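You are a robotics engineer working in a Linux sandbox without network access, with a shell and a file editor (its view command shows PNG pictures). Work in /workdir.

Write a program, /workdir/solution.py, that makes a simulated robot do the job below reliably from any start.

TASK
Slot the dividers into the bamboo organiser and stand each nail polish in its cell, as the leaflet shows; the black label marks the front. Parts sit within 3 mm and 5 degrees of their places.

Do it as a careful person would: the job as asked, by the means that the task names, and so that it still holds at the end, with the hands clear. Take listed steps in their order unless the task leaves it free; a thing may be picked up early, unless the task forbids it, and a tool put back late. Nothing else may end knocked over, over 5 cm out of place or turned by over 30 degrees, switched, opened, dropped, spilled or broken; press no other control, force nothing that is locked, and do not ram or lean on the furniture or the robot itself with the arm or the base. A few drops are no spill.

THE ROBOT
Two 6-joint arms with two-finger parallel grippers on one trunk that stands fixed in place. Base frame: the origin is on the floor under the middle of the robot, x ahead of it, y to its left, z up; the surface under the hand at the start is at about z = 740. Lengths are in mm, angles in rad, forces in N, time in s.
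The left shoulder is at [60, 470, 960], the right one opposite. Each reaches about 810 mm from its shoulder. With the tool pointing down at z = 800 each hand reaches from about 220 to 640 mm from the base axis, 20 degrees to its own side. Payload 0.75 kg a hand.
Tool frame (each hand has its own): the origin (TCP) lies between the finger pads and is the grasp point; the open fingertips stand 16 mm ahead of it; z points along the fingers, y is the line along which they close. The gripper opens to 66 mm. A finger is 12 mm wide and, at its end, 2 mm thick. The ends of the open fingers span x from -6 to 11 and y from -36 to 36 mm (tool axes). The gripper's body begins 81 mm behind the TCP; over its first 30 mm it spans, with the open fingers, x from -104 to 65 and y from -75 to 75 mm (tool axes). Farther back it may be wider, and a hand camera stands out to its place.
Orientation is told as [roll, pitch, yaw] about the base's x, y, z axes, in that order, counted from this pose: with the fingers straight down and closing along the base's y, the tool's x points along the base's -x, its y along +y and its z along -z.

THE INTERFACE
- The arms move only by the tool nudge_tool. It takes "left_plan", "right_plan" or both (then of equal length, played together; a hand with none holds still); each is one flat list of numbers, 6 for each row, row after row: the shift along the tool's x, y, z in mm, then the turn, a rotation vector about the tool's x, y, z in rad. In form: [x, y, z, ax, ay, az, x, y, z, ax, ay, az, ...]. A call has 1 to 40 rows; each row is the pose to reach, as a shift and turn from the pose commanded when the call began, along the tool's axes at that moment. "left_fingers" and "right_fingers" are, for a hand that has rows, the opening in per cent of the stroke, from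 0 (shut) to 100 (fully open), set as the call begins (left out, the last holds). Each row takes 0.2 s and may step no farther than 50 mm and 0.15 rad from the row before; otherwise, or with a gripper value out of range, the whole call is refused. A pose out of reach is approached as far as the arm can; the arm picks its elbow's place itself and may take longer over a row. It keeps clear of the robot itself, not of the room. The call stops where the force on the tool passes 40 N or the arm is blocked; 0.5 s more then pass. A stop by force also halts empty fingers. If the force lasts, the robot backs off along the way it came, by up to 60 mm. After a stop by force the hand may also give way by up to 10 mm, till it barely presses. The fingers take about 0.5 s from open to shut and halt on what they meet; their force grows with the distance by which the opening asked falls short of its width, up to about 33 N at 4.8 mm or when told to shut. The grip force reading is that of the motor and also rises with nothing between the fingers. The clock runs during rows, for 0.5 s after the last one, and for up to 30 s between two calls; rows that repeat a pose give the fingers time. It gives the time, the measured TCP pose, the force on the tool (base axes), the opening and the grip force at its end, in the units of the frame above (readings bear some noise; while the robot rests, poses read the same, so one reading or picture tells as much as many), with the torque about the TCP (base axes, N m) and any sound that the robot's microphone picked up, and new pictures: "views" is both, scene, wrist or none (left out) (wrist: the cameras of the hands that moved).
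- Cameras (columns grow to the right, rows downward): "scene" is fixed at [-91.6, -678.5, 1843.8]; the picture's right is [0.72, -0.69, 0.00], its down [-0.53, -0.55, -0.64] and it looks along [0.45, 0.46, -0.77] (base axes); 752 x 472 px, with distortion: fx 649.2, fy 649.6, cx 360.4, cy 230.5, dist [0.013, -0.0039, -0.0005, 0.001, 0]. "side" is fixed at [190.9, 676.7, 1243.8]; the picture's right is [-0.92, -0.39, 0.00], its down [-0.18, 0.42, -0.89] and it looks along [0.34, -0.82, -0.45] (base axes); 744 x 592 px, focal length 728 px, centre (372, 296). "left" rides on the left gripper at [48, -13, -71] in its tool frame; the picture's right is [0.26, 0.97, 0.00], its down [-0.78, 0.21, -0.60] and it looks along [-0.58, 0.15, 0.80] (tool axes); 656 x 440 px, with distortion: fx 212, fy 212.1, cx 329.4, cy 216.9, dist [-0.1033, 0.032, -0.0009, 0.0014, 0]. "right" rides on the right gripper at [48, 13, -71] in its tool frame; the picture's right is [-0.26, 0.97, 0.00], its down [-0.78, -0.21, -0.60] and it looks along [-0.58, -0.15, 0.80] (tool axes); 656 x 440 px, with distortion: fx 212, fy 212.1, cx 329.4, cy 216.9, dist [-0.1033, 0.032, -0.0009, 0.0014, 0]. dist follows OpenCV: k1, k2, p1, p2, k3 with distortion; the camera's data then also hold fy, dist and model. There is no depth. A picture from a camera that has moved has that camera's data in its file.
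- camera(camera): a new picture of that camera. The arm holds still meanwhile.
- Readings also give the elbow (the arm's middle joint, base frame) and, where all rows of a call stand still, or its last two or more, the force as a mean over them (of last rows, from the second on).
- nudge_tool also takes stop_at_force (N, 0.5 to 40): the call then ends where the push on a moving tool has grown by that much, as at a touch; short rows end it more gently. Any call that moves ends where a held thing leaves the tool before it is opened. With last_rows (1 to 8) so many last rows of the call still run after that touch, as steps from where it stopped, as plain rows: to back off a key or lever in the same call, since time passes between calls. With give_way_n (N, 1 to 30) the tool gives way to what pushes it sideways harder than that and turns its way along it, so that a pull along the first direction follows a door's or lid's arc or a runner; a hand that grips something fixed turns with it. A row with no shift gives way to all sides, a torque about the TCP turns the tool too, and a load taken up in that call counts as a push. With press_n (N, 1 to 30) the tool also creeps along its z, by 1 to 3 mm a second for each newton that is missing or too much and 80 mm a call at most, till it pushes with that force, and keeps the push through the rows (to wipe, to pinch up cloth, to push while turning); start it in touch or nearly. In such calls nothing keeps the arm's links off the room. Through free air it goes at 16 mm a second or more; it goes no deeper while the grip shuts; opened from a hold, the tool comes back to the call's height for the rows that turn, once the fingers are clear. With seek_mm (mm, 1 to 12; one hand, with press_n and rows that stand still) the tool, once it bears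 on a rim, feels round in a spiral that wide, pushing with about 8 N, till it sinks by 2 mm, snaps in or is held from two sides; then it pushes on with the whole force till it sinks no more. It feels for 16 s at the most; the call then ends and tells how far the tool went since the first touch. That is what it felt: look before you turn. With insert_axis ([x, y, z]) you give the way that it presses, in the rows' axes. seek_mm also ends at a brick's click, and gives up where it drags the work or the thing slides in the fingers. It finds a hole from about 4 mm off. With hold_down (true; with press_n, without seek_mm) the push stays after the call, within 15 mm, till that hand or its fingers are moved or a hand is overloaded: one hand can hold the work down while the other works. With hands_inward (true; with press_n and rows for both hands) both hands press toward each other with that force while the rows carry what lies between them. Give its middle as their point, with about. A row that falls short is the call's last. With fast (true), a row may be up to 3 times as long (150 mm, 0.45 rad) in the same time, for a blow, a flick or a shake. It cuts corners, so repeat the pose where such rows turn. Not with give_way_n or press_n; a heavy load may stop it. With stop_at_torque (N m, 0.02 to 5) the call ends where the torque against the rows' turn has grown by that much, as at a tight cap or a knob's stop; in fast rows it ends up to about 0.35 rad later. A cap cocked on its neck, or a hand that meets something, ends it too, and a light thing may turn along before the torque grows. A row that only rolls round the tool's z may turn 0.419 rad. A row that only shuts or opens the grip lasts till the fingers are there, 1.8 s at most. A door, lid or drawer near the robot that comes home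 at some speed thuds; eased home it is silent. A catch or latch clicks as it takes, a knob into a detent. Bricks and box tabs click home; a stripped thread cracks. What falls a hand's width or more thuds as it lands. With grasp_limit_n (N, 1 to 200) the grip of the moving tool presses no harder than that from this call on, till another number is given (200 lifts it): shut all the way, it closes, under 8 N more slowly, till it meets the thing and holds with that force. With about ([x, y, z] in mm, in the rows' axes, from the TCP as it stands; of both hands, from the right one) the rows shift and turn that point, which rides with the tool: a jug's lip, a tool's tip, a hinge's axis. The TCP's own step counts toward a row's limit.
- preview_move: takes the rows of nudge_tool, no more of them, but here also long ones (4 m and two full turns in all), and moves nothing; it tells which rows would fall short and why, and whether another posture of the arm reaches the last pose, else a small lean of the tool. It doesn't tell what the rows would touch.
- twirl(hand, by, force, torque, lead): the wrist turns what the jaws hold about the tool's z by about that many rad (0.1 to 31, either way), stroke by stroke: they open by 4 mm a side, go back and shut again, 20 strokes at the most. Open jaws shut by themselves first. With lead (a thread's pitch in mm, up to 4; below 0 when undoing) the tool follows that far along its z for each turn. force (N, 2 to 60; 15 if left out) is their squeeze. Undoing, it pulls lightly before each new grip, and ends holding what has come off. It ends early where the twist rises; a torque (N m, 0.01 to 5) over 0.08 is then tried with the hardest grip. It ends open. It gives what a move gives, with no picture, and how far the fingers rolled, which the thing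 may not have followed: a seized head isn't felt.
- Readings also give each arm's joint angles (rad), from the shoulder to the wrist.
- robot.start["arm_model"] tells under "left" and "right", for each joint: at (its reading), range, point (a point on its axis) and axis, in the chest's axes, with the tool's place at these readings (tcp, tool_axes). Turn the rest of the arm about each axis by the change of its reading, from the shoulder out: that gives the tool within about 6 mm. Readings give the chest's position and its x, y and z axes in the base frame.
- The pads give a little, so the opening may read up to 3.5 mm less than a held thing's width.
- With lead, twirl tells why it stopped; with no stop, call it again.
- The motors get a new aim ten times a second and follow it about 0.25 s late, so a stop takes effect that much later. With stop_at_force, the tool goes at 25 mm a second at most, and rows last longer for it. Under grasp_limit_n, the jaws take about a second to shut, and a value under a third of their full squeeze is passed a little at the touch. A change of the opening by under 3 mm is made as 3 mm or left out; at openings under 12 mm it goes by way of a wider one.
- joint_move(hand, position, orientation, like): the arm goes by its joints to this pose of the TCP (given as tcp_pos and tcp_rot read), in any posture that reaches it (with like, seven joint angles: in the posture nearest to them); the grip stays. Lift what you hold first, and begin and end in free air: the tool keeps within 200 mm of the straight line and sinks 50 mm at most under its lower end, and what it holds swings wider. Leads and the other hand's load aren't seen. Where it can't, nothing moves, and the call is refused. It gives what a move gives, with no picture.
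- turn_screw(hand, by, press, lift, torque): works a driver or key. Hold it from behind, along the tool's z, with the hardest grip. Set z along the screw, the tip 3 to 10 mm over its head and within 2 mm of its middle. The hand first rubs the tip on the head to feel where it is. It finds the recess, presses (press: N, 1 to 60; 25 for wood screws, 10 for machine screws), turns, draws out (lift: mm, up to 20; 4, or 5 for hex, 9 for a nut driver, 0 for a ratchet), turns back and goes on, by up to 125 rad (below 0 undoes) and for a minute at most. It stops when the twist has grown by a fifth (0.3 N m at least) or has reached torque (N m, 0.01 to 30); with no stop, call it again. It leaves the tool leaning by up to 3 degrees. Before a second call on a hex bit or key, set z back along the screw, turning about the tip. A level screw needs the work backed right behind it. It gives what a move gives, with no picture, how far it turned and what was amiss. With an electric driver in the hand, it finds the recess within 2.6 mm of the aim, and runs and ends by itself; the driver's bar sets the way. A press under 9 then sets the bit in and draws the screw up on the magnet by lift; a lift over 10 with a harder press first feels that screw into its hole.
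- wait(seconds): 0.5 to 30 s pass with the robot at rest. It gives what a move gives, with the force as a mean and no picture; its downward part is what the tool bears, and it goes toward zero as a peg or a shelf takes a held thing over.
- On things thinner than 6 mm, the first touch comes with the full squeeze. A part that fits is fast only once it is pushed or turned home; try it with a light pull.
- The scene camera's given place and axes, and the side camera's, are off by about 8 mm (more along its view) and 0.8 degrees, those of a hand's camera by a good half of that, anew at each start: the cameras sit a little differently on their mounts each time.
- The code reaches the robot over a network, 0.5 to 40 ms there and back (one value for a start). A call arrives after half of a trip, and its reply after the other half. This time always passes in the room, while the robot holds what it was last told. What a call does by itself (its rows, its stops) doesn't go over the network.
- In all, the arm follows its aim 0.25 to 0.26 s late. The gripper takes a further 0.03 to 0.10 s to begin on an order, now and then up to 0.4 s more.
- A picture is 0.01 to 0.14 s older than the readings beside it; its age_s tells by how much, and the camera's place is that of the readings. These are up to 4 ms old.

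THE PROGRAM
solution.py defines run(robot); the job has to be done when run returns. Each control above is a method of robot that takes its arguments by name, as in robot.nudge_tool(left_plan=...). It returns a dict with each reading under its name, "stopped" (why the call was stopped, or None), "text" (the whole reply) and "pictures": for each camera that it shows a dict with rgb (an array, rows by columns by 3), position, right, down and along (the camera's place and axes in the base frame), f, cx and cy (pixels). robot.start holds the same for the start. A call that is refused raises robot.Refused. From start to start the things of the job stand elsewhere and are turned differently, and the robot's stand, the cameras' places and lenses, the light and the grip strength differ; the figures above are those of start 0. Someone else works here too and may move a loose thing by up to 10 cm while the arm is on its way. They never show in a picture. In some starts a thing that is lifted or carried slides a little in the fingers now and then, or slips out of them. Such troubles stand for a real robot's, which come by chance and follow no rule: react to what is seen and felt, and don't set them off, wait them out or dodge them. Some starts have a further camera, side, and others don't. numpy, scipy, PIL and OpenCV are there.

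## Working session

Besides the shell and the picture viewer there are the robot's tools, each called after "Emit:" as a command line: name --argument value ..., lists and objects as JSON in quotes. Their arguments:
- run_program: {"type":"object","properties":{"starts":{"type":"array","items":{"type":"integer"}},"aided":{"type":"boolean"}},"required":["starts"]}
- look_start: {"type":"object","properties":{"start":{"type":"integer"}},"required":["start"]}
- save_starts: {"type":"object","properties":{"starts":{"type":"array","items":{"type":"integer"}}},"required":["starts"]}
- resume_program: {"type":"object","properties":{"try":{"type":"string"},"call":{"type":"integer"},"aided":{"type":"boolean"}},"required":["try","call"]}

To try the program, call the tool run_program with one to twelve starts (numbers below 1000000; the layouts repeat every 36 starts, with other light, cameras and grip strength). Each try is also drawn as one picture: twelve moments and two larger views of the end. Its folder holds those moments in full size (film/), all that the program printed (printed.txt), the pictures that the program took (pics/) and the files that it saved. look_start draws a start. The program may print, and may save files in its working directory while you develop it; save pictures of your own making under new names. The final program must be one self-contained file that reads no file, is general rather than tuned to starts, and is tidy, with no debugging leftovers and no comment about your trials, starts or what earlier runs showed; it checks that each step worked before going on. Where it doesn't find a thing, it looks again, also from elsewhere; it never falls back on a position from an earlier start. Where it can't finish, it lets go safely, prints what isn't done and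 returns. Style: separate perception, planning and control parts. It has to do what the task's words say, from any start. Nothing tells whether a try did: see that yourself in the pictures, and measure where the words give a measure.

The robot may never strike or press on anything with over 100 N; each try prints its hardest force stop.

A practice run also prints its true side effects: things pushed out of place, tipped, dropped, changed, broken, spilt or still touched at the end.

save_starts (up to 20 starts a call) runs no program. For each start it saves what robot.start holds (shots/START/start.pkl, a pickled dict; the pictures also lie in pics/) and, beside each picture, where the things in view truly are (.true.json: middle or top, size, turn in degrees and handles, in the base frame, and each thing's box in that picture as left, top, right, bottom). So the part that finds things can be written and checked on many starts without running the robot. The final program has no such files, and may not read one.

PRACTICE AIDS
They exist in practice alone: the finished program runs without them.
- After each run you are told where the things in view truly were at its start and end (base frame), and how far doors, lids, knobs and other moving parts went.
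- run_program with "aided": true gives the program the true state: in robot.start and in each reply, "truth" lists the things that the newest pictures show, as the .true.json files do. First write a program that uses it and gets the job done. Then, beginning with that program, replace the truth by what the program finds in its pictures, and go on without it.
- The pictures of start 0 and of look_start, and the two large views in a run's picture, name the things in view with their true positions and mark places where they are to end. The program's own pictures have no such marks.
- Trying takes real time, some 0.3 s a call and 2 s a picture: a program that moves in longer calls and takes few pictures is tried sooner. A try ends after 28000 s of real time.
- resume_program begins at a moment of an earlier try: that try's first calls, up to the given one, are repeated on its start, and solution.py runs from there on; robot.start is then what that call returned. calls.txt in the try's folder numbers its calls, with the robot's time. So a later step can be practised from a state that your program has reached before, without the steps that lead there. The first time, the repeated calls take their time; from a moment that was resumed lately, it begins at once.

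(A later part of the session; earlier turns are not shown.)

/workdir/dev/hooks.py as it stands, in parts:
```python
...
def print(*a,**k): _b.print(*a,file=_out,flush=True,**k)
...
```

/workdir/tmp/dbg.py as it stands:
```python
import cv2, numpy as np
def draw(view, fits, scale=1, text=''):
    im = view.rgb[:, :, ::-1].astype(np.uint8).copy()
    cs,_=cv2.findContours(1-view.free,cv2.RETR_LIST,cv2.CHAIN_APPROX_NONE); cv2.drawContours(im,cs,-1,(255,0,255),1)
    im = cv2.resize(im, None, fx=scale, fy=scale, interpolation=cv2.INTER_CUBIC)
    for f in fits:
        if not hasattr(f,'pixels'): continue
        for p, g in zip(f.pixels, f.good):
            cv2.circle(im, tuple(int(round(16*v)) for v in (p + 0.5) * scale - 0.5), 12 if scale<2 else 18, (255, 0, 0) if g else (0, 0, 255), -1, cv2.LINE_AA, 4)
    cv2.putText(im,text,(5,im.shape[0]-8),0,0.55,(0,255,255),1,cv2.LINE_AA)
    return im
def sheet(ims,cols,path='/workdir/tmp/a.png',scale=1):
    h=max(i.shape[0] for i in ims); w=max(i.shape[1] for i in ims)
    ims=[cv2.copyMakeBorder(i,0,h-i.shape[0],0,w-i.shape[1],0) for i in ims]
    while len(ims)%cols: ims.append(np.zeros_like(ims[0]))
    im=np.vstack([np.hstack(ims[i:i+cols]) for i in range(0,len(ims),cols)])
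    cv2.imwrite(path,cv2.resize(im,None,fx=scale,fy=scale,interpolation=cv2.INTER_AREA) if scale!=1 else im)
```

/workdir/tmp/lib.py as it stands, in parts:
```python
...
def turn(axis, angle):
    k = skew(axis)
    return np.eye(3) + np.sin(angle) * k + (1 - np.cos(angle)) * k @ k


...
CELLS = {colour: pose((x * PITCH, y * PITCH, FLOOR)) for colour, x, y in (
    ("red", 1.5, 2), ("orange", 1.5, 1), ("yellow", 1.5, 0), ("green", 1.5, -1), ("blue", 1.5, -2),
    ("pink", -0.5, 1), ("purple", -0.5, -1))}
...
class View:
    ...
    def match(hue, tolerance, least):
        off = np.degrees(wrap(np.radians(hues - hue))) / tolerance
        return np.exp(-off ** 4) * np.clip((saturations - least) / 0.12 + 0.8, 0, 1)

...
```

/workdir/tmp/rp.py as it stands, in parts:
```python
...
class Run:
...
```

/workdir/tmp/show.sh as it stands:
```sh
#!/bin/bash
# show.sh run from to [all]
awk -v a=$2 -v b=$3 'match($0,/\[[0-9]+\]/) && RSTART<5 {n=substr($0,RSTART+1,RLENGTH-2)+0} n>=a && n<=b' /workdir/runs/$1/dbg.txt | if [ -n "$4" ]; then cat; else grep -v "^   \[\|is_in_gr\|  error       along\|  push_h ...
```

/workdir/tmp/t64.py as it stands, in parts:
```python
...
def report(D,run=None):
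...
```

View /workdir/runs/047_start226/film.png

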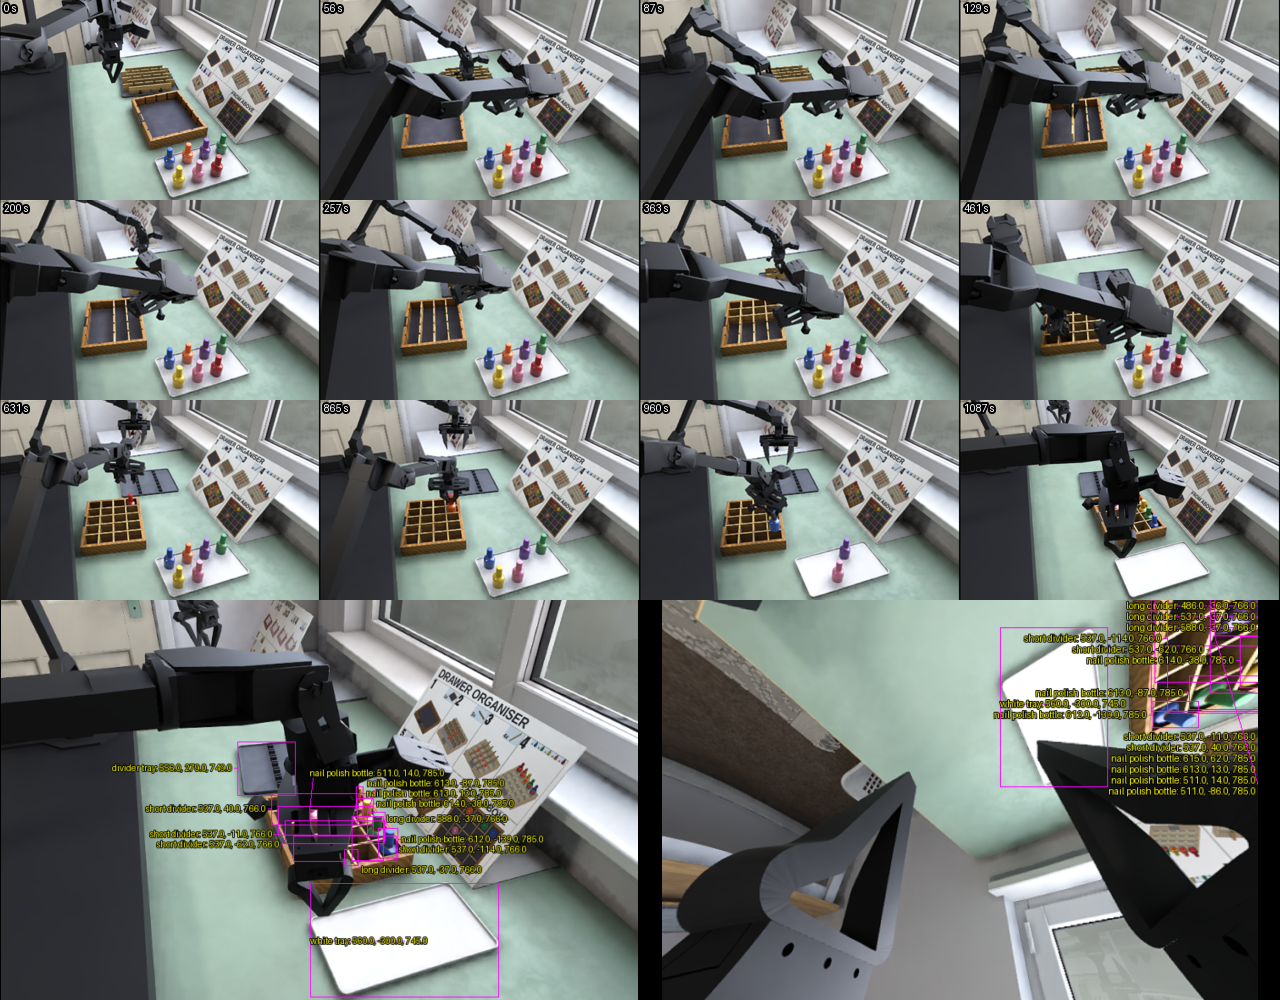

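```bash
cd /workdir && cat tmp/t64.py; bash tmp/show.sh 048_start222 228 282 all | cut -c1-200; bash tmp/show.sh 048_start226 230 262 all | cut -c1-200
```

```text
import warnings; warnings.simplefilter('ignore')
from t52 import *
D={160:"537,-36 588,-35 639,-35 589,-112 588,-61 588,-10 588,41 663,65 663,16 663,-34 663,-86 664,-136 561,15 561,-86",
161:"484,-92 536,-91 587,-91 537,-168 536,-116 535,-66 535,-15 612,11 611,-40 612,-91 613,-141 613,-192 510,-41 510,-142",
162:"485,8 537,8 587,9 537,-68 536,-17 536,34 536,85 612,110 613,58 613,8 612,-43 612,-93 511,60 511,-43",
163:"485,-39 536,-39 587,-38 537,-115 537,-64 536,-13 535,38 611,64 612,13 611,-38 612,-90 612,-141 509,13 511,-89",
164:"484,10 535,10 587,11 537,-66 536,-15 535,36 535,87 610,112 610,62 612,11 612,-41 612,-91 510,62 511,-40",
165:"485,-38 536,-38 587,-38 536,-114 535,-63 535,-12 535,39 612,62 612,13 612,-39 612,-89 611,-140 510,12 509,-88",
170:"484,-139 536,-138 587,-138 537,-215 536,-164 535,-112 534,-62 610,-36 610,-87 611,-138 613,-189 613,-239 508,-88 510,-190",
172:"535,7 586,7 637,8 587,-69 586,-18 586,33 585,83 662,111 662,58 663,8 662,-44 664,-94 561,57 561,-44",
175:"487,-143 538,-142 589,-142 539,-219 538,-168 537,-117 537,-65 612,-40 613,-90 615,-141 615,-192 615,-244 512,-92 513,-192",
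179:"484,61 535,62 586,62 536,-15 535,36 535,87 534,138 611,163 610,112 611,61 611,10 610,-41 509,112 508,10",
180:"486,-140 537,-140 588,-139 537,-216 537,-165 537,-114 537,-63 613,-38 612,-88 615,-139 613,-189 614,-242 512,-88 512,-191",
181:"534,-89 584,-89 636,-88 586,-166 585,-114 585,-63 583,-13 659,13 661,-38 661,-89 661,-140 662,-190 557,-38 559,-139"}
def report(D,run=None):
  A=[];E=[];F=[]
  for s,d in D.items():
    p=[tuple(map(float,q.split(','))) for q in d.split()]; e=offsets(p[:3],p[3:7],p[7:]); A.append(e); print(s,np.linalg.norm(e,axis=1))
    if run:
      rows=[(m[1],np.array(m[2].split(),float)[:2]) for m in (re.match(r'\s+error (\w+) [\d.-]+ \[(.*)\]',l) for l in open(glob.glob('/workdir/runs/%s_start%d/dbg.txt'%(run,s))[0])) if m]
      E.append([r[1] for r in rows[-7:]]); F.append([[r[1] for r in rows[:-7] if r[0]==c][-1] for c in CELLS])
  A,E,F=map(np.array,(A,E,F))
  for n,x in(('true',A),('final est',E),('check est',F),('true-final',A-E),('true-check',A-F)) if run else [('true',A)]: print(n,x.mean((0,1)).round(2).tolist(),x.std((0,1)).round(2).tolist(),x.mean(0).round(1).tolist())
if __name__=='__main__': report(D,'039')
   [229] left : orgr 0.88/1458 s-1.0 rack 0.00/0 s-1.0 div2 0.88/126 s-1.0 div4 0.84/123 s-1.0 div6 0.75/134 s-1.0 div1 0.94/159 s-1.0 div3 0.91/151 s-1.0 div5 0.93/ | di
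   [231] left : orgr 0.86/1305 s-1.0 rack 0.00/0 s-1.0 div2 0.87/144 s-1.0 div4 0.89/161 s-1.0 div6 0.93/144 s-1.0 div1 0.79/109 s-1.0 div3 0.88/101 s-1.0 div5 0.98/ | di
   [233] left : orgr 0.92/1372 s-1.0 rack 0.00/0 s-1.0 div2 0.88/137 s-1.0 div4 0.92/146 s-1.0 div6 0.96/142 s-1.0 div1 0.96/140 s-1.0 div3 0.99/130 s-1.0 div5 0.95/ | di
      is_in_grooves along -0.1 side [-0. -0.] up [-39.8 -40.5] F [3.9, -5.3, -3.0]
      error       along -0.1 side [-0. -0.] up [-39.8 -40.5] F [3.9, -5.3, -3.0]
      error divider 2 0.2 [-0.  -0.  -0.2]
      is_in_grooves along 0.2 side [-0.1  0. ] up [-39.7 -38.8] F [3.9, -5.3, -3.0]
      error       along 0.2 side [-0.1  0. ] up [-39.7 -38.8] F [3.9, -5.3, -3.0]
      error divider 4 1.2 [-0.1 -0.   0.7]
      is_in_grooves along 0.1 side [-0.4 -0.1] up [-40.1 -39.4] F [3.9, -5.3, -3.0]
      error       along 0.1 side [-0.4 -0.1] up [-40.1 -39.4] F [3.9, -5.3, -3.0]
      error divider 6 0.6 [-0.2  0.   0.2]
      is_in_grooves along -0.1 side [0.2 0.2] up [-39.9 -40.4] F [3.9, -5.3, -3.0]
      error       along -0.1 side [0.2 0.2] up [-39.9 -40.4] F [3.9, -5.3, -3.0]
      error divider 1 0.1 [ 0.   0.1 -0.2]
      is_in_grooves along -0.0 side [0.1 0. ] up [-39.9 -39.8] F [3.9, -5.3, -3.0]
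      error       along -0.0 side [0.1 0. ] up [-39.9 -39.8] F [3.9, -5.3, -3.0]
      error divider 3 0.2 [-0.   0.   0.1]
      is_in_grooves along -0.2 side [-0.1 -0. ] up [-38.8 -39.6] F [3.9, -5.3, -3.0]
      error       along -0.2 side [-0.1 -0. ] up [-38.8 -39.6] F [3.9, -5.3, -3.0]
      error divider 5 1.2 [-0.1 -0.1  0.8]
      is_in_grooves along 0.3 side [ 0. -0.] up [-39.5 -38.1] F [3.9, -5.3, -3.0]
      error       along 0.3 side [ 0. -0.] up [-39.5 -38.1] F [3.9, -5.3, -3.0]
      error divider 7 1.9 [ 0.  -0.   1.2]
[233] t=439 take red
      grip red [ 592. -341.  743.] z-axis [ 0. -0.  1.] x-axis [ 1. -0. -0.] open 44 width 18 crowd 0 held [-0. -1. 69.] tilt 25
   [235] right: redd 0.78/106 s-1.0 orae 0.78/91 s-1.0 gren 0.86/71 s-1.0 pink 0.76/93 s-1.0 pure 0.75/44 s-1.0 
   [237] right: redd 0.77/123 s-1.0 orae 0.82/62 s-1.0 gren 0.87/61 s-1.0 pink 0.81/129 s-1.0 pure 0.76/34 s-1.0 
[240] t=451 put_bottle red
   [242] left : orgr 0.75/733 s-1.0 orgr 0.52/808 s-1.0 orgr 0.55/710 s-1.0 orgr 0.45/581 s-1.0 orgr 0.47/872 s-1.0 
   [245] left : orgr 0.76/689 s-1.0 orgr 0.50/772 s-1.0 orgr 0.51/667 s-1.0 orgr 0.47/525 s-1.0 orgr 0.44/827 s-1.0 
   [246] right: orgr 0.95/578 s-1.0 
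   [245] left : redd 0.86/36 s-1.0 | redd true-est [-0.9  1.3  0.7] tilt 0
   [246] right: redd 0.89/76 s-1.0 | redd true-est [-1.6 -0.2  0.2] tilt 0
   [253] left : orgr 0.71/760 s-1.0 orgr 0.48/805 s-1.0 orgr 0.58/734 s-1.0 orgr 0.46/604 s-1.0 orgr 0.44/898 s-1.0 
   [254] right: orgr 0.97/634 s-1.0 
   [253] left : redd 0.81/37 s-1.0 | redd true-est [-1.5 -1.7 -0. ] tilt 0
   [254] right: redd 0.79/76 s-1.0 | redd true-est [-1.  -0.9  0.1] tilt 0
      error red 3.0 [-2.6 -1.6 -0.1]
[254] TROUBLE the red bottle is not in the middle of its cell
      error red 3.0 [-2.6 -1.6 -0.1]
   [255] left : orgr 0.72/756 s-1.0 orgr 0.47/806 s-1.0 orgr 0.48/743 s-1.0 orgr 0.44/605 s-1.0 orgr 0.42/889 s-1.0 
   [256] right: orgr 0.72/632 s-1.0 
   [255] left : redd 0.83/36 s-1.0 | redd true-est [-1.  -0.9  0.1] tilt 0
   [256] right: redd 0.61/75 s-1.0 | redd true-est [-1.  -0.8  0.1] tilt 0
      error red 3.1 [-2.6 -1.7 -0.1]
[256] t=474 take red
      grip red [420.  69. 745.] z-axis [-0.  0.  1.] x-axis [ 0.98 -0.18  0.  ] open 44 width 18 crowd 0 held [-0. -1. 69.] tilt 25
   [258] right: orgr 0.95/643 s-1.0 redd 0.79/77 s-1.0 | redd true-est [-1.  -0.8  0.1] tilt 0
   [260] right: orgr 0.93/836 s-1.0 redd 0.79/86 s-1.0 | redd true-est [-1.  -0.8  0.1] tilt 0
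[263] t=485 put_bottle red
   [265] left : orgr 0.69/732 s-1.0 orgr 0.49/813 s-1.0 orgr 0.56/708 s-1.0 orgr 0.44/578 s-1.0 orgr 0.42/872 s-1.0 
   [268] left : orgr 0.71/691 s-1.0 orgr 0.48/780 s-1.0 orgr 0.46/669 s-1.0 orgr 0.42/536 s-1.0 orgr 0.40/831 s-1.0 
   [269] right: orgr 0.94/555 s-1.0 
   [268] left : redd 0.95/37 s-1.0 | redd true-est [-0.4  3.4  1.3] tilt 0
   [269] right: redd 0.85/84 s-1.0 | redd true-est [-1.4  0.4 -0. ] tilt 0
   [276] left : orgr 0.69/784 s-1.0 orgr 0.47/830 s-1.0 orgr 0.47/761 s-1.0 orgr 0.41/647 s-1.0 orgr 0.40/900 s-1.0 
   [277] right: orgr 0.97/502 s-1.0 
   [276] left : redd 0.69/36 s-1.0 | redd true-est [-1.9 -1.8 -0. ] tilt 0
   [277] right: redd 0.76/80 s-1.0 | redd true-est [-1.  -0.6  0.1] tilt 0
      error red 1.7 [-0.8 -1.5 -0.1]
[277] t=502 take orange
      grip orange [ 528. -265.  744.] z-axis [ 0. -0.  1.] x-axis [ 1.  0. -0.] open 44 width 18 crowd 0 held [ 0.  0. 69.] tilt 20
   [279] right: orae 0.85/98 s-1.0 yelw 0.00/0 s-1.0 blue 0.87/62 s-1.0 pink 0.71/99 s-1.0 pure 0.74/58 s-1.0 
   [281] right: orae 0.84/115 s-1.0 yelw 0.00/0 s-1.0 blue 0.76/116 s-1.0 pink 0.64/143 s-1.0 pure 0.76/41 s-1.0 
   [231] right: redd 0.79/131 s-1.0 orae 0.67/88 s-1.0 gren 0.64/67 s-1.0 pink 0.61/117 s-1.0 pure 0.61/46 s-1.0 
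[234] t=455 put_bottle red
   [236] left : orgr 0.88/718 s-1.0 
   [239] left : orgr 0.89/662 s-1.0 
   [240] right: orgr 0.95/547 s-1.0 
   [239] left : redd 0.95/40 s-1.0 | redd true-est [-0.1 -0.5 -1.4] tilt 0
   [240] right: redd 0.92/95 s-1.0 | redd true-est [-0.  -1.1 -1. ] tilt 0
   [256] left : orgr 0.88/756 s-1.0 
   [257] right: orgr 0.95/486 s-1.0 
   [256] left : redd 0.91/33 s-1.0 | redd true-est [-1.  -1.1 -0. ] tilt 0
   [257] right: redd 0.62/84 s-1.0 | redd true-est [-0.6 -1.2 -0. ] tilt 0
      error red 1.5 [-1.5  0.   0. ]
[257] t=488 take orange
      grip orange [ 529. -262.  745.] z-axis [ 0. -0.  1.] x-axis [ 1. -0. -0.] open 44 width 18 crowd 0 held [ 0.  0. 69.] tilt 20
   [259] right: orae 0.85/103 s-1.0 yelw 0.00/0 s-1.0 blue 0.88/49 s-1.0 pink 0.61/71 s-1.0 pure 0.69/70 s-1.0 
   [261] right: orae 0.82/126 s-1.0 yelw 0.00/0 s-1.0 blue 0.83/83 s-1.0 pink 0.59/129 s-1.0 pure 0.64/44 s-1.0 
```

```bash
cd /workdir/tmp && cat t52.py | head -40; cat > t92.py <<'E'
from t64 import *
D={217:"534,-88 585,-88 636,-88 585,-164 585,-113 585,-63 585,-12 661,15 660,-37 662,-87 662,-140 660,-189 559,-37 559,-139",
218:"535,60 586,60 637,61 587,-16 587,35 586,86 586,137 661,164 661,112 662,61 662,11 663,-41 559,112 560,9",
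219:"484,-35 535,-35 586,-35 535,-112 535,-60 535,-10 535,41 611,65 611,15 610,-36 610,-86 611,-136 508,16 508,-86",
220:"485,-38 536,-37 587,-37 537,-114 536,-63 537,-11 536,39 612,64 613,14 612,-37 612,-88 612,-139 509,14 510,-87",
221:"483,-89 535,-88 586,-88 536,-165 535,-114 534,-63 533,-12 609,14 611,-36 611,-88 611,-138 611,-190 509,-37 510,-140",
222:"485,-37 536,-36 587,-36 536,-113 536,-62 536,-11 535,40 610,64 611,14 611,-37 612,-87 612,-138 509,13 510,-89",
223:"485,-37 535,-38 587,-38 535,-114 535,-63 536,-12 536,39 613,63 612,12 612,-37 611,-89 613,-140 510,12 509,-89",
224:"486,-36 537,-36 588,-36 537,-112 537,-61 537,-10 536,41 613,67 612,15 614,-36 614,-87 614,-138 511,15 512,-87",
225:"486,-139 537,-138 588,-137 539,-215 537,-163 536,-112 536,-62 611,-34 611,-87 612,-138 613,-189 614,-240 509,-88 511,-190",
226:"486,-36 537,-37 588,-37 537,-114 537,-62 537,-11 537,40 615,62 613,13 614,-38 613,-87 612,-139 511,14 511,-86",
227:"485,6 536,7 587,8 538,-70 537,-18 535,33 534,84 610,109 610,59 612,8 613,-42 612,-93 509,59 511,-45"}
report(D)
D={216:"484,-139 535,-139 586,-139 535,-215 535,-164 536,-113 535,-62 611,-37 611,-88 610,-139 611,-190 611,-241 508,-87 510,-190",
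217:"535,-86 586,-86 636,-86 586,-162 585,-112 585,-60 585,-9 661,15 661,-36 661,-85 660,-137 662,-188 559,-36 559,-137",
226:"486,-37 537,-37 588,-37 537,-114 537,-62 537,-11 538,39 612,64 612,14 613,-38 612,-88 613,-138 511,14 512,-88",
222:"486,-36 537,-37 588,-37 538,-113 537,-62 537,-11 537,40 612,64 613,14 614,-37 613,-87 613,-140 510,13 511,-88"}
report(D,'048')
import t64; report(t64.D,'039')
E
python t92.py
```

```text
# bottle offsets: estimated at first check, at final inspection, and true (rounded truth pasted from the replies)
import re,glob,sys,numpy as np
sys.path.insert(0,'/workdir/tmp')
from lib import *
np.set_printoptions(precision=1,suppress=True,linewidth=200)
def offsets(long,short,bottles):
    P=np.array(long+short,float); M=np.array([(x*51,0) for x in(-1,0,1)]+[(0,y*51) for y in(-1.5,-.5,.5,1.5)])
    c=P.mean(0); yaw=np.arctan2(np.cross(M,P-c).sum(),(M*(P-c)).sum()); O=flat_pose(*c,0,yaw)
    B=apply(inverse(O),np.c_[bottles,np.zeros(7)])[:,:2]
    return np.array([min((b-cell[:2,3] for b in B),key=np.linalg.norm) for cell in CELLS.values()])
if __name__=='__main__':
  D={108:([(485,-139),(536,-138),(587,-137)],[(537,-215),(536,-164),(535,-112),(535,-62)],[(611,-37),(610,-86),(612,-138),(613,-188),(613,-240),(510,-89),(511,-190)]),
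  109:([(535,-88),(586,-88),(637,-88)],[(587,-164),(586,-113),(586,-62),(585,-11)],[(661,14),(662,-36),(662,-88),(662,-139),(664,-189),(561,-38),(561,-139)]),
  110:([(534,63),(585,63),(636,63)],[(586,-14),(586,38),(585,88),(585,139)],[(659,164),(662,113),(661,63),(660,13),(661,-40),(559,114),(559,12)]),
  113:([(484,-90),(535,-90),(586,-89)],[(535,-165),(534,-115),(534,-64),(534,-13)],[(610,12),(611,-38),(612,-90),(611,-140),(611,-192),(509,-39),(508,-141)]),
  121:([(533,-39),(584,-39),(635,-38)],[(585,-115),(584,-64),(584,-13),(583,38)],[(660,63),(659,13),(660,-38),(660,-89),(662,-140),(558,13),(559,-90)]),
  138:([(484,60),(535,60),(586,61)],[(536,-17),(536,35),(535,86),(535,136)],[(610,161),(611,111),(610,60),(612,10),(611,-41),(510,111),(509,9)])}
  A=[];E=[];F=[]
  for s,d in D.items():
    e=offsets(*d); A.append(e)
    rows=[(m[1],np.array(m[2].split(),float)[:2]) for m in (re.match(r'\s+error (\w+) [\d.-]+ \[(.*)\]',l) for l in open(glob.glob('/workdir/runs/035_start%d/dbg.txt'%s)[0])) if m]
    E.append([r[1] for r in rows[-7:]]); F.append([[r[1] for r in rows[:-7] if r[0]==c][-1] for c in CELLS])
    print(s,np.linalg.norm(e,axis=1))
  A,E,F=map(np.array,(A,E,F))
  for n,x in(('true',A),('final est',E),('check est',F),('true-final',A-E),('true-check',A-F)): print(n,x.mean((0,1)).round(2).tolist(),x.std((0,1)).round(2).tolist(),x.mean(0).round(1).tolist())
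217 [1.1 1.5 1.1 1.1 1.8 0.5 0.5]
218 [1.3 1.4 0.8 1.5 0.6 1.6 1.2]
219 [1.9 1.  1.7 1.5 1.2 1.5 1.5]
220 [1.2 0.5 0.8 1.1 1.4 1.6 1.8]
221 [0.9 0.8 0.9 0.9 2.  1.2 0.2]
222 [2.7 1.5 1.7 0.7 1.1 1.7 1.6]
223 [0.8 0.9 1.2 0.7 1.8 1.7 0.9]
224 [0.4 1.3 0.9 0.7 0.6 0.2 0.5]
225 [0.7 2.1 2.1 2.1 2.1 1.6 1.6]
226 [3.3 1.2 1.2 1.  1.2 0.7 1.7]
227 [2.  1.6 1.2 0.8 3.  1.5 0.9]
true [-0.66, -0.31] [0.8, 0.91] [[-0.3, -0.8], [-0.7, -0.6], [-0.5, -0.5], [-0.7, -0.1], [-1.0, -0.1], [-0.7, -0.0], [-0.7, -0.0]]
216 [0.8 0.7 1.7 0.6 0.5 1.8 0.5]
217 [1.5 1.6 1.1 2.2 0.6 1.3 1.1]
226 [2.2 1.9 0.9 1.5 1.3 0.9 0.6]
222 [2.1 0.8 0.6 0.9 1.7 2.1 0.8]
true [-0.86, -0.36] [0.69, 0.7] [[-1.2, -1.0], [-1.0, -0.5], [-0.7, -0.2], [-1.2, 0.0], [-0.5, -0.2], [-1.2, -0.5], [-0.2, -0.2]]
final est [-0.72, -0.62] [0.52, 0.65] [[-1.0, -0.8], [-0.8, -1.0], [-0.3, -0.3], [-1.1, -0.6], [-0.4, -1.2], [-0.8, -0.4], [-0.7, -0.0]]
check est [-0.41, -0.47] [0.5, 0.65] [[-0.6, -0.6], [-0.4, -0.9], [-0.2, -0.4], [-0.6, -0.6], [-0.6, -0.5], [-0.5, -0.3], [-0.0, 0.1]]
true-final [-0.14, 0.26] [0.46, 0.59] [[-0.2, -0.2], [-0.1, 0.5], [-0.4, 0.1], [-0.1, 0.6], [-0.0, 0.9], [-0.4, -0.0], [0.5, -0.2]]
true-check [-0.44, 0.11] [0.47, 0.59] [[-0.6, -0.3], [-0.6, 0.5], [-0.5, 0.2], [-0.6, 0.6], [0.1, 0.3], [-0.7, -0.2], [-0.2, -0.3]]
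160 [2.3 1.3 1.9 2.  1.6 1.3 2.1]
161 [1.3 0.9 0.7 0.4 0.6 0.6 1. ]
162 [1.  2.  1.  1.5 1.5 0.9 0.3]
163 [0.5 0.4 1.7 1.9 2.4 1.3 0.9]
164 [1.6 1.5 0.4 1.6 1.4 1.1 0.9]
165 [2.6 0.6 1.6 0.7 1.6 1.2 1.5]
170 [1.  1.6 1.5 1.  0.8 1.3 1. ]
172 [1.1 1.1 0.5 1.6 0.4 1.5 0.1]
175 [1.3 0.8 0.7 0.3 0.9 0.5 1.6]
179 [1.6 1.7 1.5 1.8 3.  0.3 2.1]
180 [0.7 1.4 1.5 1.5 0.7 0.9 0.5]
181 [1.5 1.4 1.3 1.7 0.8 1.5 1.6]
true [-0.49, -0.4] [0.83, 0.86] [[-0.1, -1.0], [-0.5, -0.7], [-0.2, -0.5], [-0.8, -0.6], [-1.0, -0.4], [-0.1, -0.0], [-0.7, 0.5]]
final est [-0.18, -0.35] [0.67, 0.7] [[-0.3, -0.5], [-0.3, -0.6], [0.2, -0.3], [-0.3, -0.6], [-0.2, -0.8], [0.1, 0.2], [-0.5, 0.1]]
check est [-0.04, -0.16] [0.68, 0.62] [[-0.0, -0.2], [-0.2, -0.4], [0.2, -0.4], [-0.1, -0.3], [-0.4, -0.3], [0.3, 0.2], [-0.0, 0.3]]
true-final [-0.31, -0.04] [0.53, 0.54] [[0.1, -0.5], [-0.3, -0.1], [-0.4, -0.3], [-0.4, 0.0], [-0.8, 0.5], [-0.2, -0.2], [-0.2, 0.3]]
true-check [-0.45, -0.23] [0.48, 0.58] [[-0.1, -0.8], [-0.4, -0.3], [-0.4, -0.2], [-0.6, -0.3], [-0.6, -0.1], [-0.3, -0.2], [-0.6, 0.2]]
```

```bash
cd /workdir/tmp && cat > t93.py <<'E'
from rp import *
import re
def placements(R):
    cur=None; out=[]
    for l in open(R.dir+'/dbg.txt'):
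        m=re.match(r'\[(\d+)\] t=\d+ put_bottle (\w+)',l)
        if m: cur=(int(m.group(1)),m.group(2)); continue
        if cur and 'TROUBLE' in l: cur=None
        m=re.match(r'\s+error (\w+) [\d.-]+ \[(.*)\]',l)
        if m and cur and m[1]==cur[1]:
            looks=[n for n in R.order if n>cur[0]][:5]
            out.append((cur[1],looks,np.array(m[2].split(),float)[:2])); cur=None
    return out
if __name__=='__main__':
  A=[]
  for d in sorted(glob.glob('/workdir/runs/039_*')+glob.glob('/workdir/runs/048_*')):
    R=Run(d.split('/')[-1]); s=''
    for c,looks,e in placements(R):
        f=R.looks[looks[3]][2][c][0]; p=f['local'][:2,3]-CELLS[c][:2,3]; k=(looks[3]-looks[2]-4)//3
        A.append((*p,*(e-p),k)); s+=' %s%d(%.1f %.1f)'%(c[0],k,*(e-p))
    print(d[-12:],s)
  A=np.array(A); print(len(A),A.mean(0).round(2).tolist(),A.std(0).round(2).tolist())
E
python t93.py
cat > t94.py <<'E'
from rp import *
# dividers relative to the organiser's own truth
S=[];L=[]
for d in sorted(glob.glob('/workdir/runs/04[3568]_*')):
    R=Run(d.split('/')[-1]); seen=set()
    for k,kw,o in R.d['log']:
        T=o.get('truth') or []
        org=[t for t in T if 'organiser' in t['name']]; lg=[t for t in T if 'long' in t['name'] and t['centre'][2]==766]
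        sh=[t for t in T if 'short' in t['name'] and t['centre'][2]==766]
        if org and len(lg)==3 and len(sh)==4:
            key=tuple(org[0]['centre'])
            if key in seen: continue
            seen.add(key); Rz=turn(Z,np.radians(org[0]['yaw']+90))
            L.append(Rz.T@(np.mean([t['centre'] for t in lg],0)-org[0]['centre'])); S.append(Rz.T@(np.mean([t['centre'] for t in sh],0)-org[0]['centre']))
print(len(L),np.mean(L,0),np.std(L,0),np.mean(S,0),np.std(S,0)); print(org[0]); print(lg[0]); print([t for t in T if 'bottle' in t['name']][:1])
R=Run('048_start222')
for n in range(470,484):
    k,kw,o=R.d['log'][n-1]; print(n,k,[t['centre'] for t in o.get('truth') or [] if 'organiser' in t['name']])
E
python t94.py
```

```text
039_start160  r1(-0.9 -2.2) o2(-1.4 -0.5) y1(-0.3 -0.6) g1(-1.1 -0.3) b1(-0.5 0.4) p1(-1.2 0.2) p3(-0.5 0.0)
039_start161  r1(1.2 -0.2) o1(0.2 -0.1) y1(0.2 -0.3) g1(0.4 -0.1) b1(-0.2 -0.5) p2(0.4 0.4) p1(0.5 0.2)
039_start162  r5(0.8 0.3) o2(1.7 -0.1) o1(0.4 -0.2) y2(0.2 -0.5) g2(0.1 -0.7) b1(-0.0 -0.2) p2(0.7 0.4) p2(0.3 -0.2)
039_start163  r1(-0.2 0.1) o1(-0.7 0.0) y1(-0.5 0.5) g1(-0.3 0.1) b1(-0.0 -0.1) p3(-0.3 0.3) p1(-0.5 0.1)
039_start164  r1(0.1 0.3) o1(0.7 -0.7) o1(-0.2 -0.3) y1(0.1 -0.6) g2(-0.0 0.1) b1(-0.7 -0.4) p3(0.6 0.0) p1(-0.4 0.1)
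039_start165  r2(0.5 -1.4) r4(0.5 -1.5) o4(0.4 0.5) y1(0.1 0.0) g1(-0.3 -0.7) b2(-0.9 -0.1) p1(0.4 0.5) p1(-0.8 -0.1)
039_start170  r4(-0.1 -0.4) o1(-0.3 -0.8) y1(-0.1 -0.8) g1(0.2 -0.6) b2(0.1 -0.7) p1(-0.9 -0.2) p1(0.1 -0.5)
039_start172  r3(0.5 0.2) o1(0.5 -0.2) y1(0.4 -0.4) g1(-1.1 -0.1) g1(-0.4 -0.7) b1(-0.5 -0.3) p4(0.6 -0.3) p1(0.2 -0.1)
039_start175  r5(-0.1 0.1) o3(0.1 0.4) y1(0.7 1.2) g2(0.5 -0.1) b1(0.1 -1.1) p1(-0.2 -0.1) p1(-0.2 0.7)
039_start179  r2(0.8 0.5) o1(0.1 -0.7) y1(0.0 -0.1) g2(-0.3 -0.0) b1(-0.2 -0.1) p1(0.2 0.1) p3(-0.1 0.3)
039_start180  r2(-0.3 -0.2) o1(0.5 -0.4) y4(1.3 0.4) g1(-0.1 0.0) b1(0.5 -0.1) p5(0.6 -0.4) p1(0.7 -0.4)
039_start181  r1(-0.2 0.0) o2(0.6 -1.0) y1(-0.1 -0.5) g1(0.1 -0.2) b2(-0.0 0.3) p1(-1.0 0.2) p3(-0.8 -0.1) p2(0.1 0.5)
048_start216  r1(0.2 -1.3) r2(0.5 -0.7) o5(-0.1 0.0) y1(-0.0 -1.1) g1(-0.2 -0.7) b2(-0.3 -0.5) p2(0.2 0.1) p1(-0.0 -0.2)
048_start217  r2(-0.5 0.3) o3(0.9 -1.0) o1(-0.1 -0.2) y1(-0.1 0.4) g1(-1.0 -0.5) b1(0.2 -0.0) p2(-0.6 -0.2) p1(-0.4 0.3)
048_start222  r1(-2.3 -1.6) r1(-1.5 -1.7) o1(-0.6 -1.4) y4(-0.6 -1.0) y1(-0.6 -0.8) y2(-0.5 -0.1) g1(-0.8 -0.3) b1(-0.7 -0.6) p2(-0.2 -1.6) p1(-1.1 -0.7)
048_start226  r4(-1.6 -0.2) o1(-0.7 -1.3) y2(-0.3 -0.9) g1(-0.4 0.2) b1(-0.4 -0.1) p2(-1.3 -0.7) p1(0.1 -0.3) p1(-1.0 0.7) p1(1.0 0.8)
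124 [-0.05, -0.04, -0.11, -0.25, 1.65] [0.49, 0.49, 0.63, 0.56, 1.04]
55 [-8.99  0.37  1.  ] [66.18  2.7  14.7 ] [-8.88  0.49  1.  ] [66.19  2.65 14.7 ]Traceback (most recent call last):
  File "/workdir/tmp/t94.py", line 15, in <module>
    print(len(L),np.mean(L,0),np.std(L,0),np.mean(S,0),np.std(S,0)); print(org[0]); print(lg[0]); print([t for t in T if 'bottle' in t['name']][:1])
                                                                           ~~~^^^
IndexError: list index out of range
```

```bash
cd /workdir/tmp && cat > t94.py <<'E'
from rp import *
# dividers relative to the organiser's own truth
S=[];L=[]
for d in sorted(glob.glob('/workdir/runs/04[3568]_*')):
    R=Run(d.split('/')[-1]); seen=set()
    for k,kw,o in R.d['log']:
        T=o.get('truth') or []
        org=[t for t in T if 'organiser' in t['name']]; lg=[t for t in T if 'long' in t['name'] and t['centre'][2]==766]
        sh=[t for t in T if 'short' in t['name'] and t['centre'][2]==766]
        if org and len(lg)==3 and len(sh)==4:
            key=tuple(org[0]['centre'])
            if key in seen or abs(org[0]['yaw']+90)>50: continue
            seen.add(key); Rz=turn(Z,np.radians(org[0]['yaw']+90))
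            l=Rz.T@(np.mean([t['centre'] for t in lg],0)-org[0]['centre']); s=Rz.T@(np.mean([t['centre'] for t in sh],0)-org[0]['centre'])
            if abs(l[0])<5: L.append(l); S.append(s); last=T
print(len(L),np.mean(L,0),np.std(L,0),np.mean(S,0),np.std(S,0))
for t in last[::3]: print(t)
print([t for t in last if 'organ' in t['name']])
R=Run('048_start222')
for n in range(470,484):
    k,kw,o=R.d['log'][n-1]; print(n,k,[t['centre'] for t in o.get('truth') or [] if 'organiser' in t['name']])
E
python t94.py; sed -n 60,175p ../src/20_models.py
```

```text
53 [0.02 0.02 3.  ] [0.35 0.38 0.  ] [0.13 0.14 3.  ] [0.41 0.4  0.  ]
{'name': 'long divider', 'centre': [486.0, -37.0, 766.0], 'size': [257.0, 5.0, 40.0], 'yaw': -90.0, 'tilt': 0, 'foot_top_z': [746.0, 786.0]}
{'name': 'short divider', 'centre': [537.0, -114.0, 766.0], 'size': [206.0, 5.0, 40.0], 'yaw': 0.0, 'tilt': 0, 'foot_top_z': [746.0, 786.0]}
{'name': 'short divider', 'centre': [538.0, 39.0, 766.0], 'size': [206.0, 5.0, 40.0], 'yaw': 0.0, 'tilt': 0, 'foot_top_z': [746.0, 786.0]}
{'name': 'nail polish bottle', 'centre': [613.0, -38.0, 785.0], 'size': [36.0, 36.0, 78.0], 'yaw': -90.0, 'tilt': 0, 'foot_top_z': [746.0, 824.0]}
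{'name': 'nail polish bottle', 'centre': [511.0, 14.0, 785.0], 'size': [36.0, 36.0, 78.0], 'yaw': -92.0, 'tilt': 0, 'foot_top_z': [746.0, 824.0]}
{'name': 'white tray', 'centre': [560.0, -300.0, 745.0], 'size': [150.0, 270.0, 11.0], 'yaw': -90.0, 'tilt': 0, 'foot_top_z': [740.0, 751.0]}
[{'name': 'bamboo organiser', 'centre': [537.0, -37.0, 763.0], 'size': [274.0, 223.0, 46.0], 'yaw': -90.0, 'tilt': 0, 'foot_top_z': [740.0, 786.0]}]
470 camera [[328.0, -15.0, 763.0]]
471 nudge_tool [[328.0, -15.0, 763.0]]
472 nudge_tool [[328.0, -15.0, 763.0]]
473 nudge_tool [[328.0, -16.0, 763.0]]
474 nudge_tool [[538.0, -37.0, 763.0]]
475 nudge_tool [[538.0, -37.0, 763.0]]
476 nudge_tool [[538.0, -37.0, 763.0]]
477 camera [[538.0, -37.0, 763.0]]
478 camera [[538.0, -37.0, 763.0]]
479 nudge_tool [[538.0, -37.0, 763.0]]
480 nudge_tool [[538.0, -37.0, 763.0]]
481 nudge_tool [[538.0, -37.0, 763.0]]
482 camera [[538.0, -37.0, 763.0]]
483 nudge_tool [[538.0, -37.0, 763.0]]
        points = (start + end) / 2 + along * (np.arange(count) - (count - 1) / 2)[:, None]
        self.rows = np.vstack([self.rows, np.c_[points, np.tile(np.r_[along, face, outward, kind], (count, 1))]])

    def edges(self, eye):
        """The rows of the edge points that are turned toward the eye."""
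        to_eye, kind = unit(eye - self.rows[:, :3]), self.rows[:, 12]
        facing, outer_facing = (to_eye * self.rows[:, 6:9]).sum(1), (to_eye * self.rows[:, 9:12]).sum(1)
        shown = (facing > np.where(kind == CUT, 0.2, 0.03)) & ((kind != OUTLINE) | (outer_facing < 0.02))
        return self.rows[shown | (kind == DARK)]

    def surface(self):
        """Points on the shape that a hand has to keep clear of."""
        return self.rows[::4, :3]

    def filling(self, spacing):
        return np.vstack([lattice(low, high, spacing) for low, high in self.boxes])

    def hides(self, eye, points):
        ray = points - eye
        ray[np.abs(ray) < 1e-9] = 1e-9
        crossings = (self.boxes[None] - eye) / ray[:, None, None, :]
        enter, leave = crossings.min(2).max(2), crossings.max(2).min(2)
        return ((enter < leave) & (enter < 1) & (leave > 0)).any(1)


class BottleShape(Shape):
    """A solid of revolution, whose outline depends on where it is seen from."""

    def __init__(self, colour):
        super().__init__()
        self.colour = colour

    @staticmethod
    def radius(height):
        return np.interp(height, *BOTTLE_PROFILE[1:-1].T[::-1], 0, 0)

    def edges(self, eye):
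        outline, rings = Shape(), []
        bearing, distance = np.arctan2(eye[1], eye[0]), np.hypot(eye[0], eye[1])
        normals = unit(np.diff(BOTTLE_PROFILE, axis=0)[:, ::-1] * (1, -1))
        for start, end, (out, up) in zip(BOTTLE_PROFILE[1:-2], BOTTLE_PROFILE[2:-1], normals[1:-1]):
            cosine = (start[0] * out + (start[1] - eye[2]) * up) / (out * distance + 1e-9)
            for side in (-1, 1) if abs(cosine) < 0.95 else ():
                radial = turn(Z, bearing + side * np.arccos(cosine)) @ X
                plane = np.array([radial, Z])
                outline.edge(start @ plane, end @ plane, 0 * Z, (out, up) @ plane, PAINT)
        for (radius, height), below, above in zip(BOTTLE_PROFILE[1:-1], normals, normals[1:]):
            angles = np.arange(0, 2 * np.pi, 1 / radius)
            radial = np.c_[np.cos(angles), np.sin(angles), 0 * angles]
            points, faces = radial * radius + Z * height, [radial * out + Z * up for out, up in (below, above)]
            seen = [((eye - points) * face).sum(1) > 0 for face in faces]
            keep = (seen[0] != seen[1]) | seen[1] & (height > BOTTLE_HEIGHT - 1) & (unit(eye - Z * height)[2] > 0.3)
            outward = np.where((seen[0] & seen[1])[:, None], radial, unit(faces[0] + faces[1]))
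            rings.append(np.c_[points, np.cross(Z, radial), 0 * points, outward, 0 * angles + PAINT][keep])
        return np.vstack([outline.rows] + rings)

    def surface(self):
        heights = np.r_[1, 17, 34, 48:BOTTLE_HEIGHT:9.8]
        return np.array([turn(Z, angle) @ (self.radius(z), 0, z) for z in heights for angle in np.arange(0, 6.2, np.pi / 5)])

    def filling(self, spacing):
        points = lattice((-BODY_RADIUS, -BODY_RADIUS, 0), (BODY_RADIUS, BODY_RADIUS, BOTTLE_HEIGHT), spacing)
        return points[np.hypot(points[:, 0], points[:, 1]) < self.radius(points[:, 2])]

    def hides(self, eye, points):
        way = unit(eye - points)
        nearest = np.clip(((Z * BOTTLE_HEIGHT / 2 - points) * way).sum(1), 40, np.linalg.norm(eye - points, axis=1))
        samples = points[:, None] + way[:, None] * (nearest[:, None] + np.arange(-39, 42, 2.0))[..., None]
        return (np.hypot(samples[..., 0], samples[..., 1]) < self.radius(samples[..., 2])).any(1)


def between_slots(half, centres, width):
    ends = [-half] + [centre + side * width / 2 for centre in centres for side in (-1, 1)] + [half]
    return list(zip(ends[::2], ends[1::2]))


def grid_lines(count):
    return (np.arange(count) - (count - 1) / 2) * PITCH


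def organiser_shape():
    shape = Shape()
    for axis, side in itertools.product((0, 1), (-1, 1)):
        out, along = np.eye(3)[axis] * side, np.eye(3)[1 - axis]
        span = along * ORGANISER_HALF[1 - axis]
        outer, groove, inner = (out * (ORGANISER_HALF[axis] - depth) for depth in (0, WALL, WALL + RIB))
        shape.box(outer - span, groove + span + Z * RIM)
        shape.edge(outer - span + Z * RIM, outer + span + Z * RIM, Z, out, TOP)
        shape.edge(outer - span + Z * 2, outer + span + Z * 2, out, -Z, OUTLINE)
        ribs = between_slots(ORGANISER_HALF[1 - axis] - WALL - RIB, grid_lines(4 - axis), NOTCH_MOUTH)
        for i, (start, end) in enumerate(np.array(ribs)[..., None] * along):
            shape.box(inner + start, groove + end + Z * RIM)
            shape.edge(inner + start + Z * RIM, inner + end + Z * RIM, Z, -out, TOP)
            shape.edge(inner + start + Z * FLOOR, inner + end + Z * FLOOR, -out, -Z, BORDER)
            if i > 0:
                shape.edge(inner + start + Z * RIM, groove + start + Z * RIM, Z, -along, TOP)
            if i < len(ribs) - 1:
                shape.edge(inner + end + Z * RIM, groove + end + Z * RIM, Z, along, TOP)
    return shape


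def divider_shape(kind):
    """Long dividers are notched from above, short ones from below."""
    shape = Shape()
    half, y, height = DIVIDER_HALF[kind], DIVIDER_THICKNESS / 2, DIVIDER_HEIGHT
    upper, lower = (grid_lines(4), []) if kind == "long" else ([], grid_lines(3))
    for notches, top in ((upper, 0), (lower, -height / 2)):
        for start, end in between_slots(half, notches, NOTCH):
            shape.box((start, -y, top - height / 2), (end, y, top))
    for side in (-1, 1):
        for start, end in between_slots(half, upper, NOTCH_MOUTH):
            shape.edge((start, side * y, 0), (end, side * y, 0), Z, side * Y, TOP)
            x = end if side > 0 else start
            shape.edge((x, -y, 0), (x, y, 0), Z, side * X, TOP)
        for start, end in between_slots(half, lower, NOTCH_MOUTH):
            shape.edge((start, side * y, -height), (end, side * y, -height), side * Y, -Z, OUTLINE)
```

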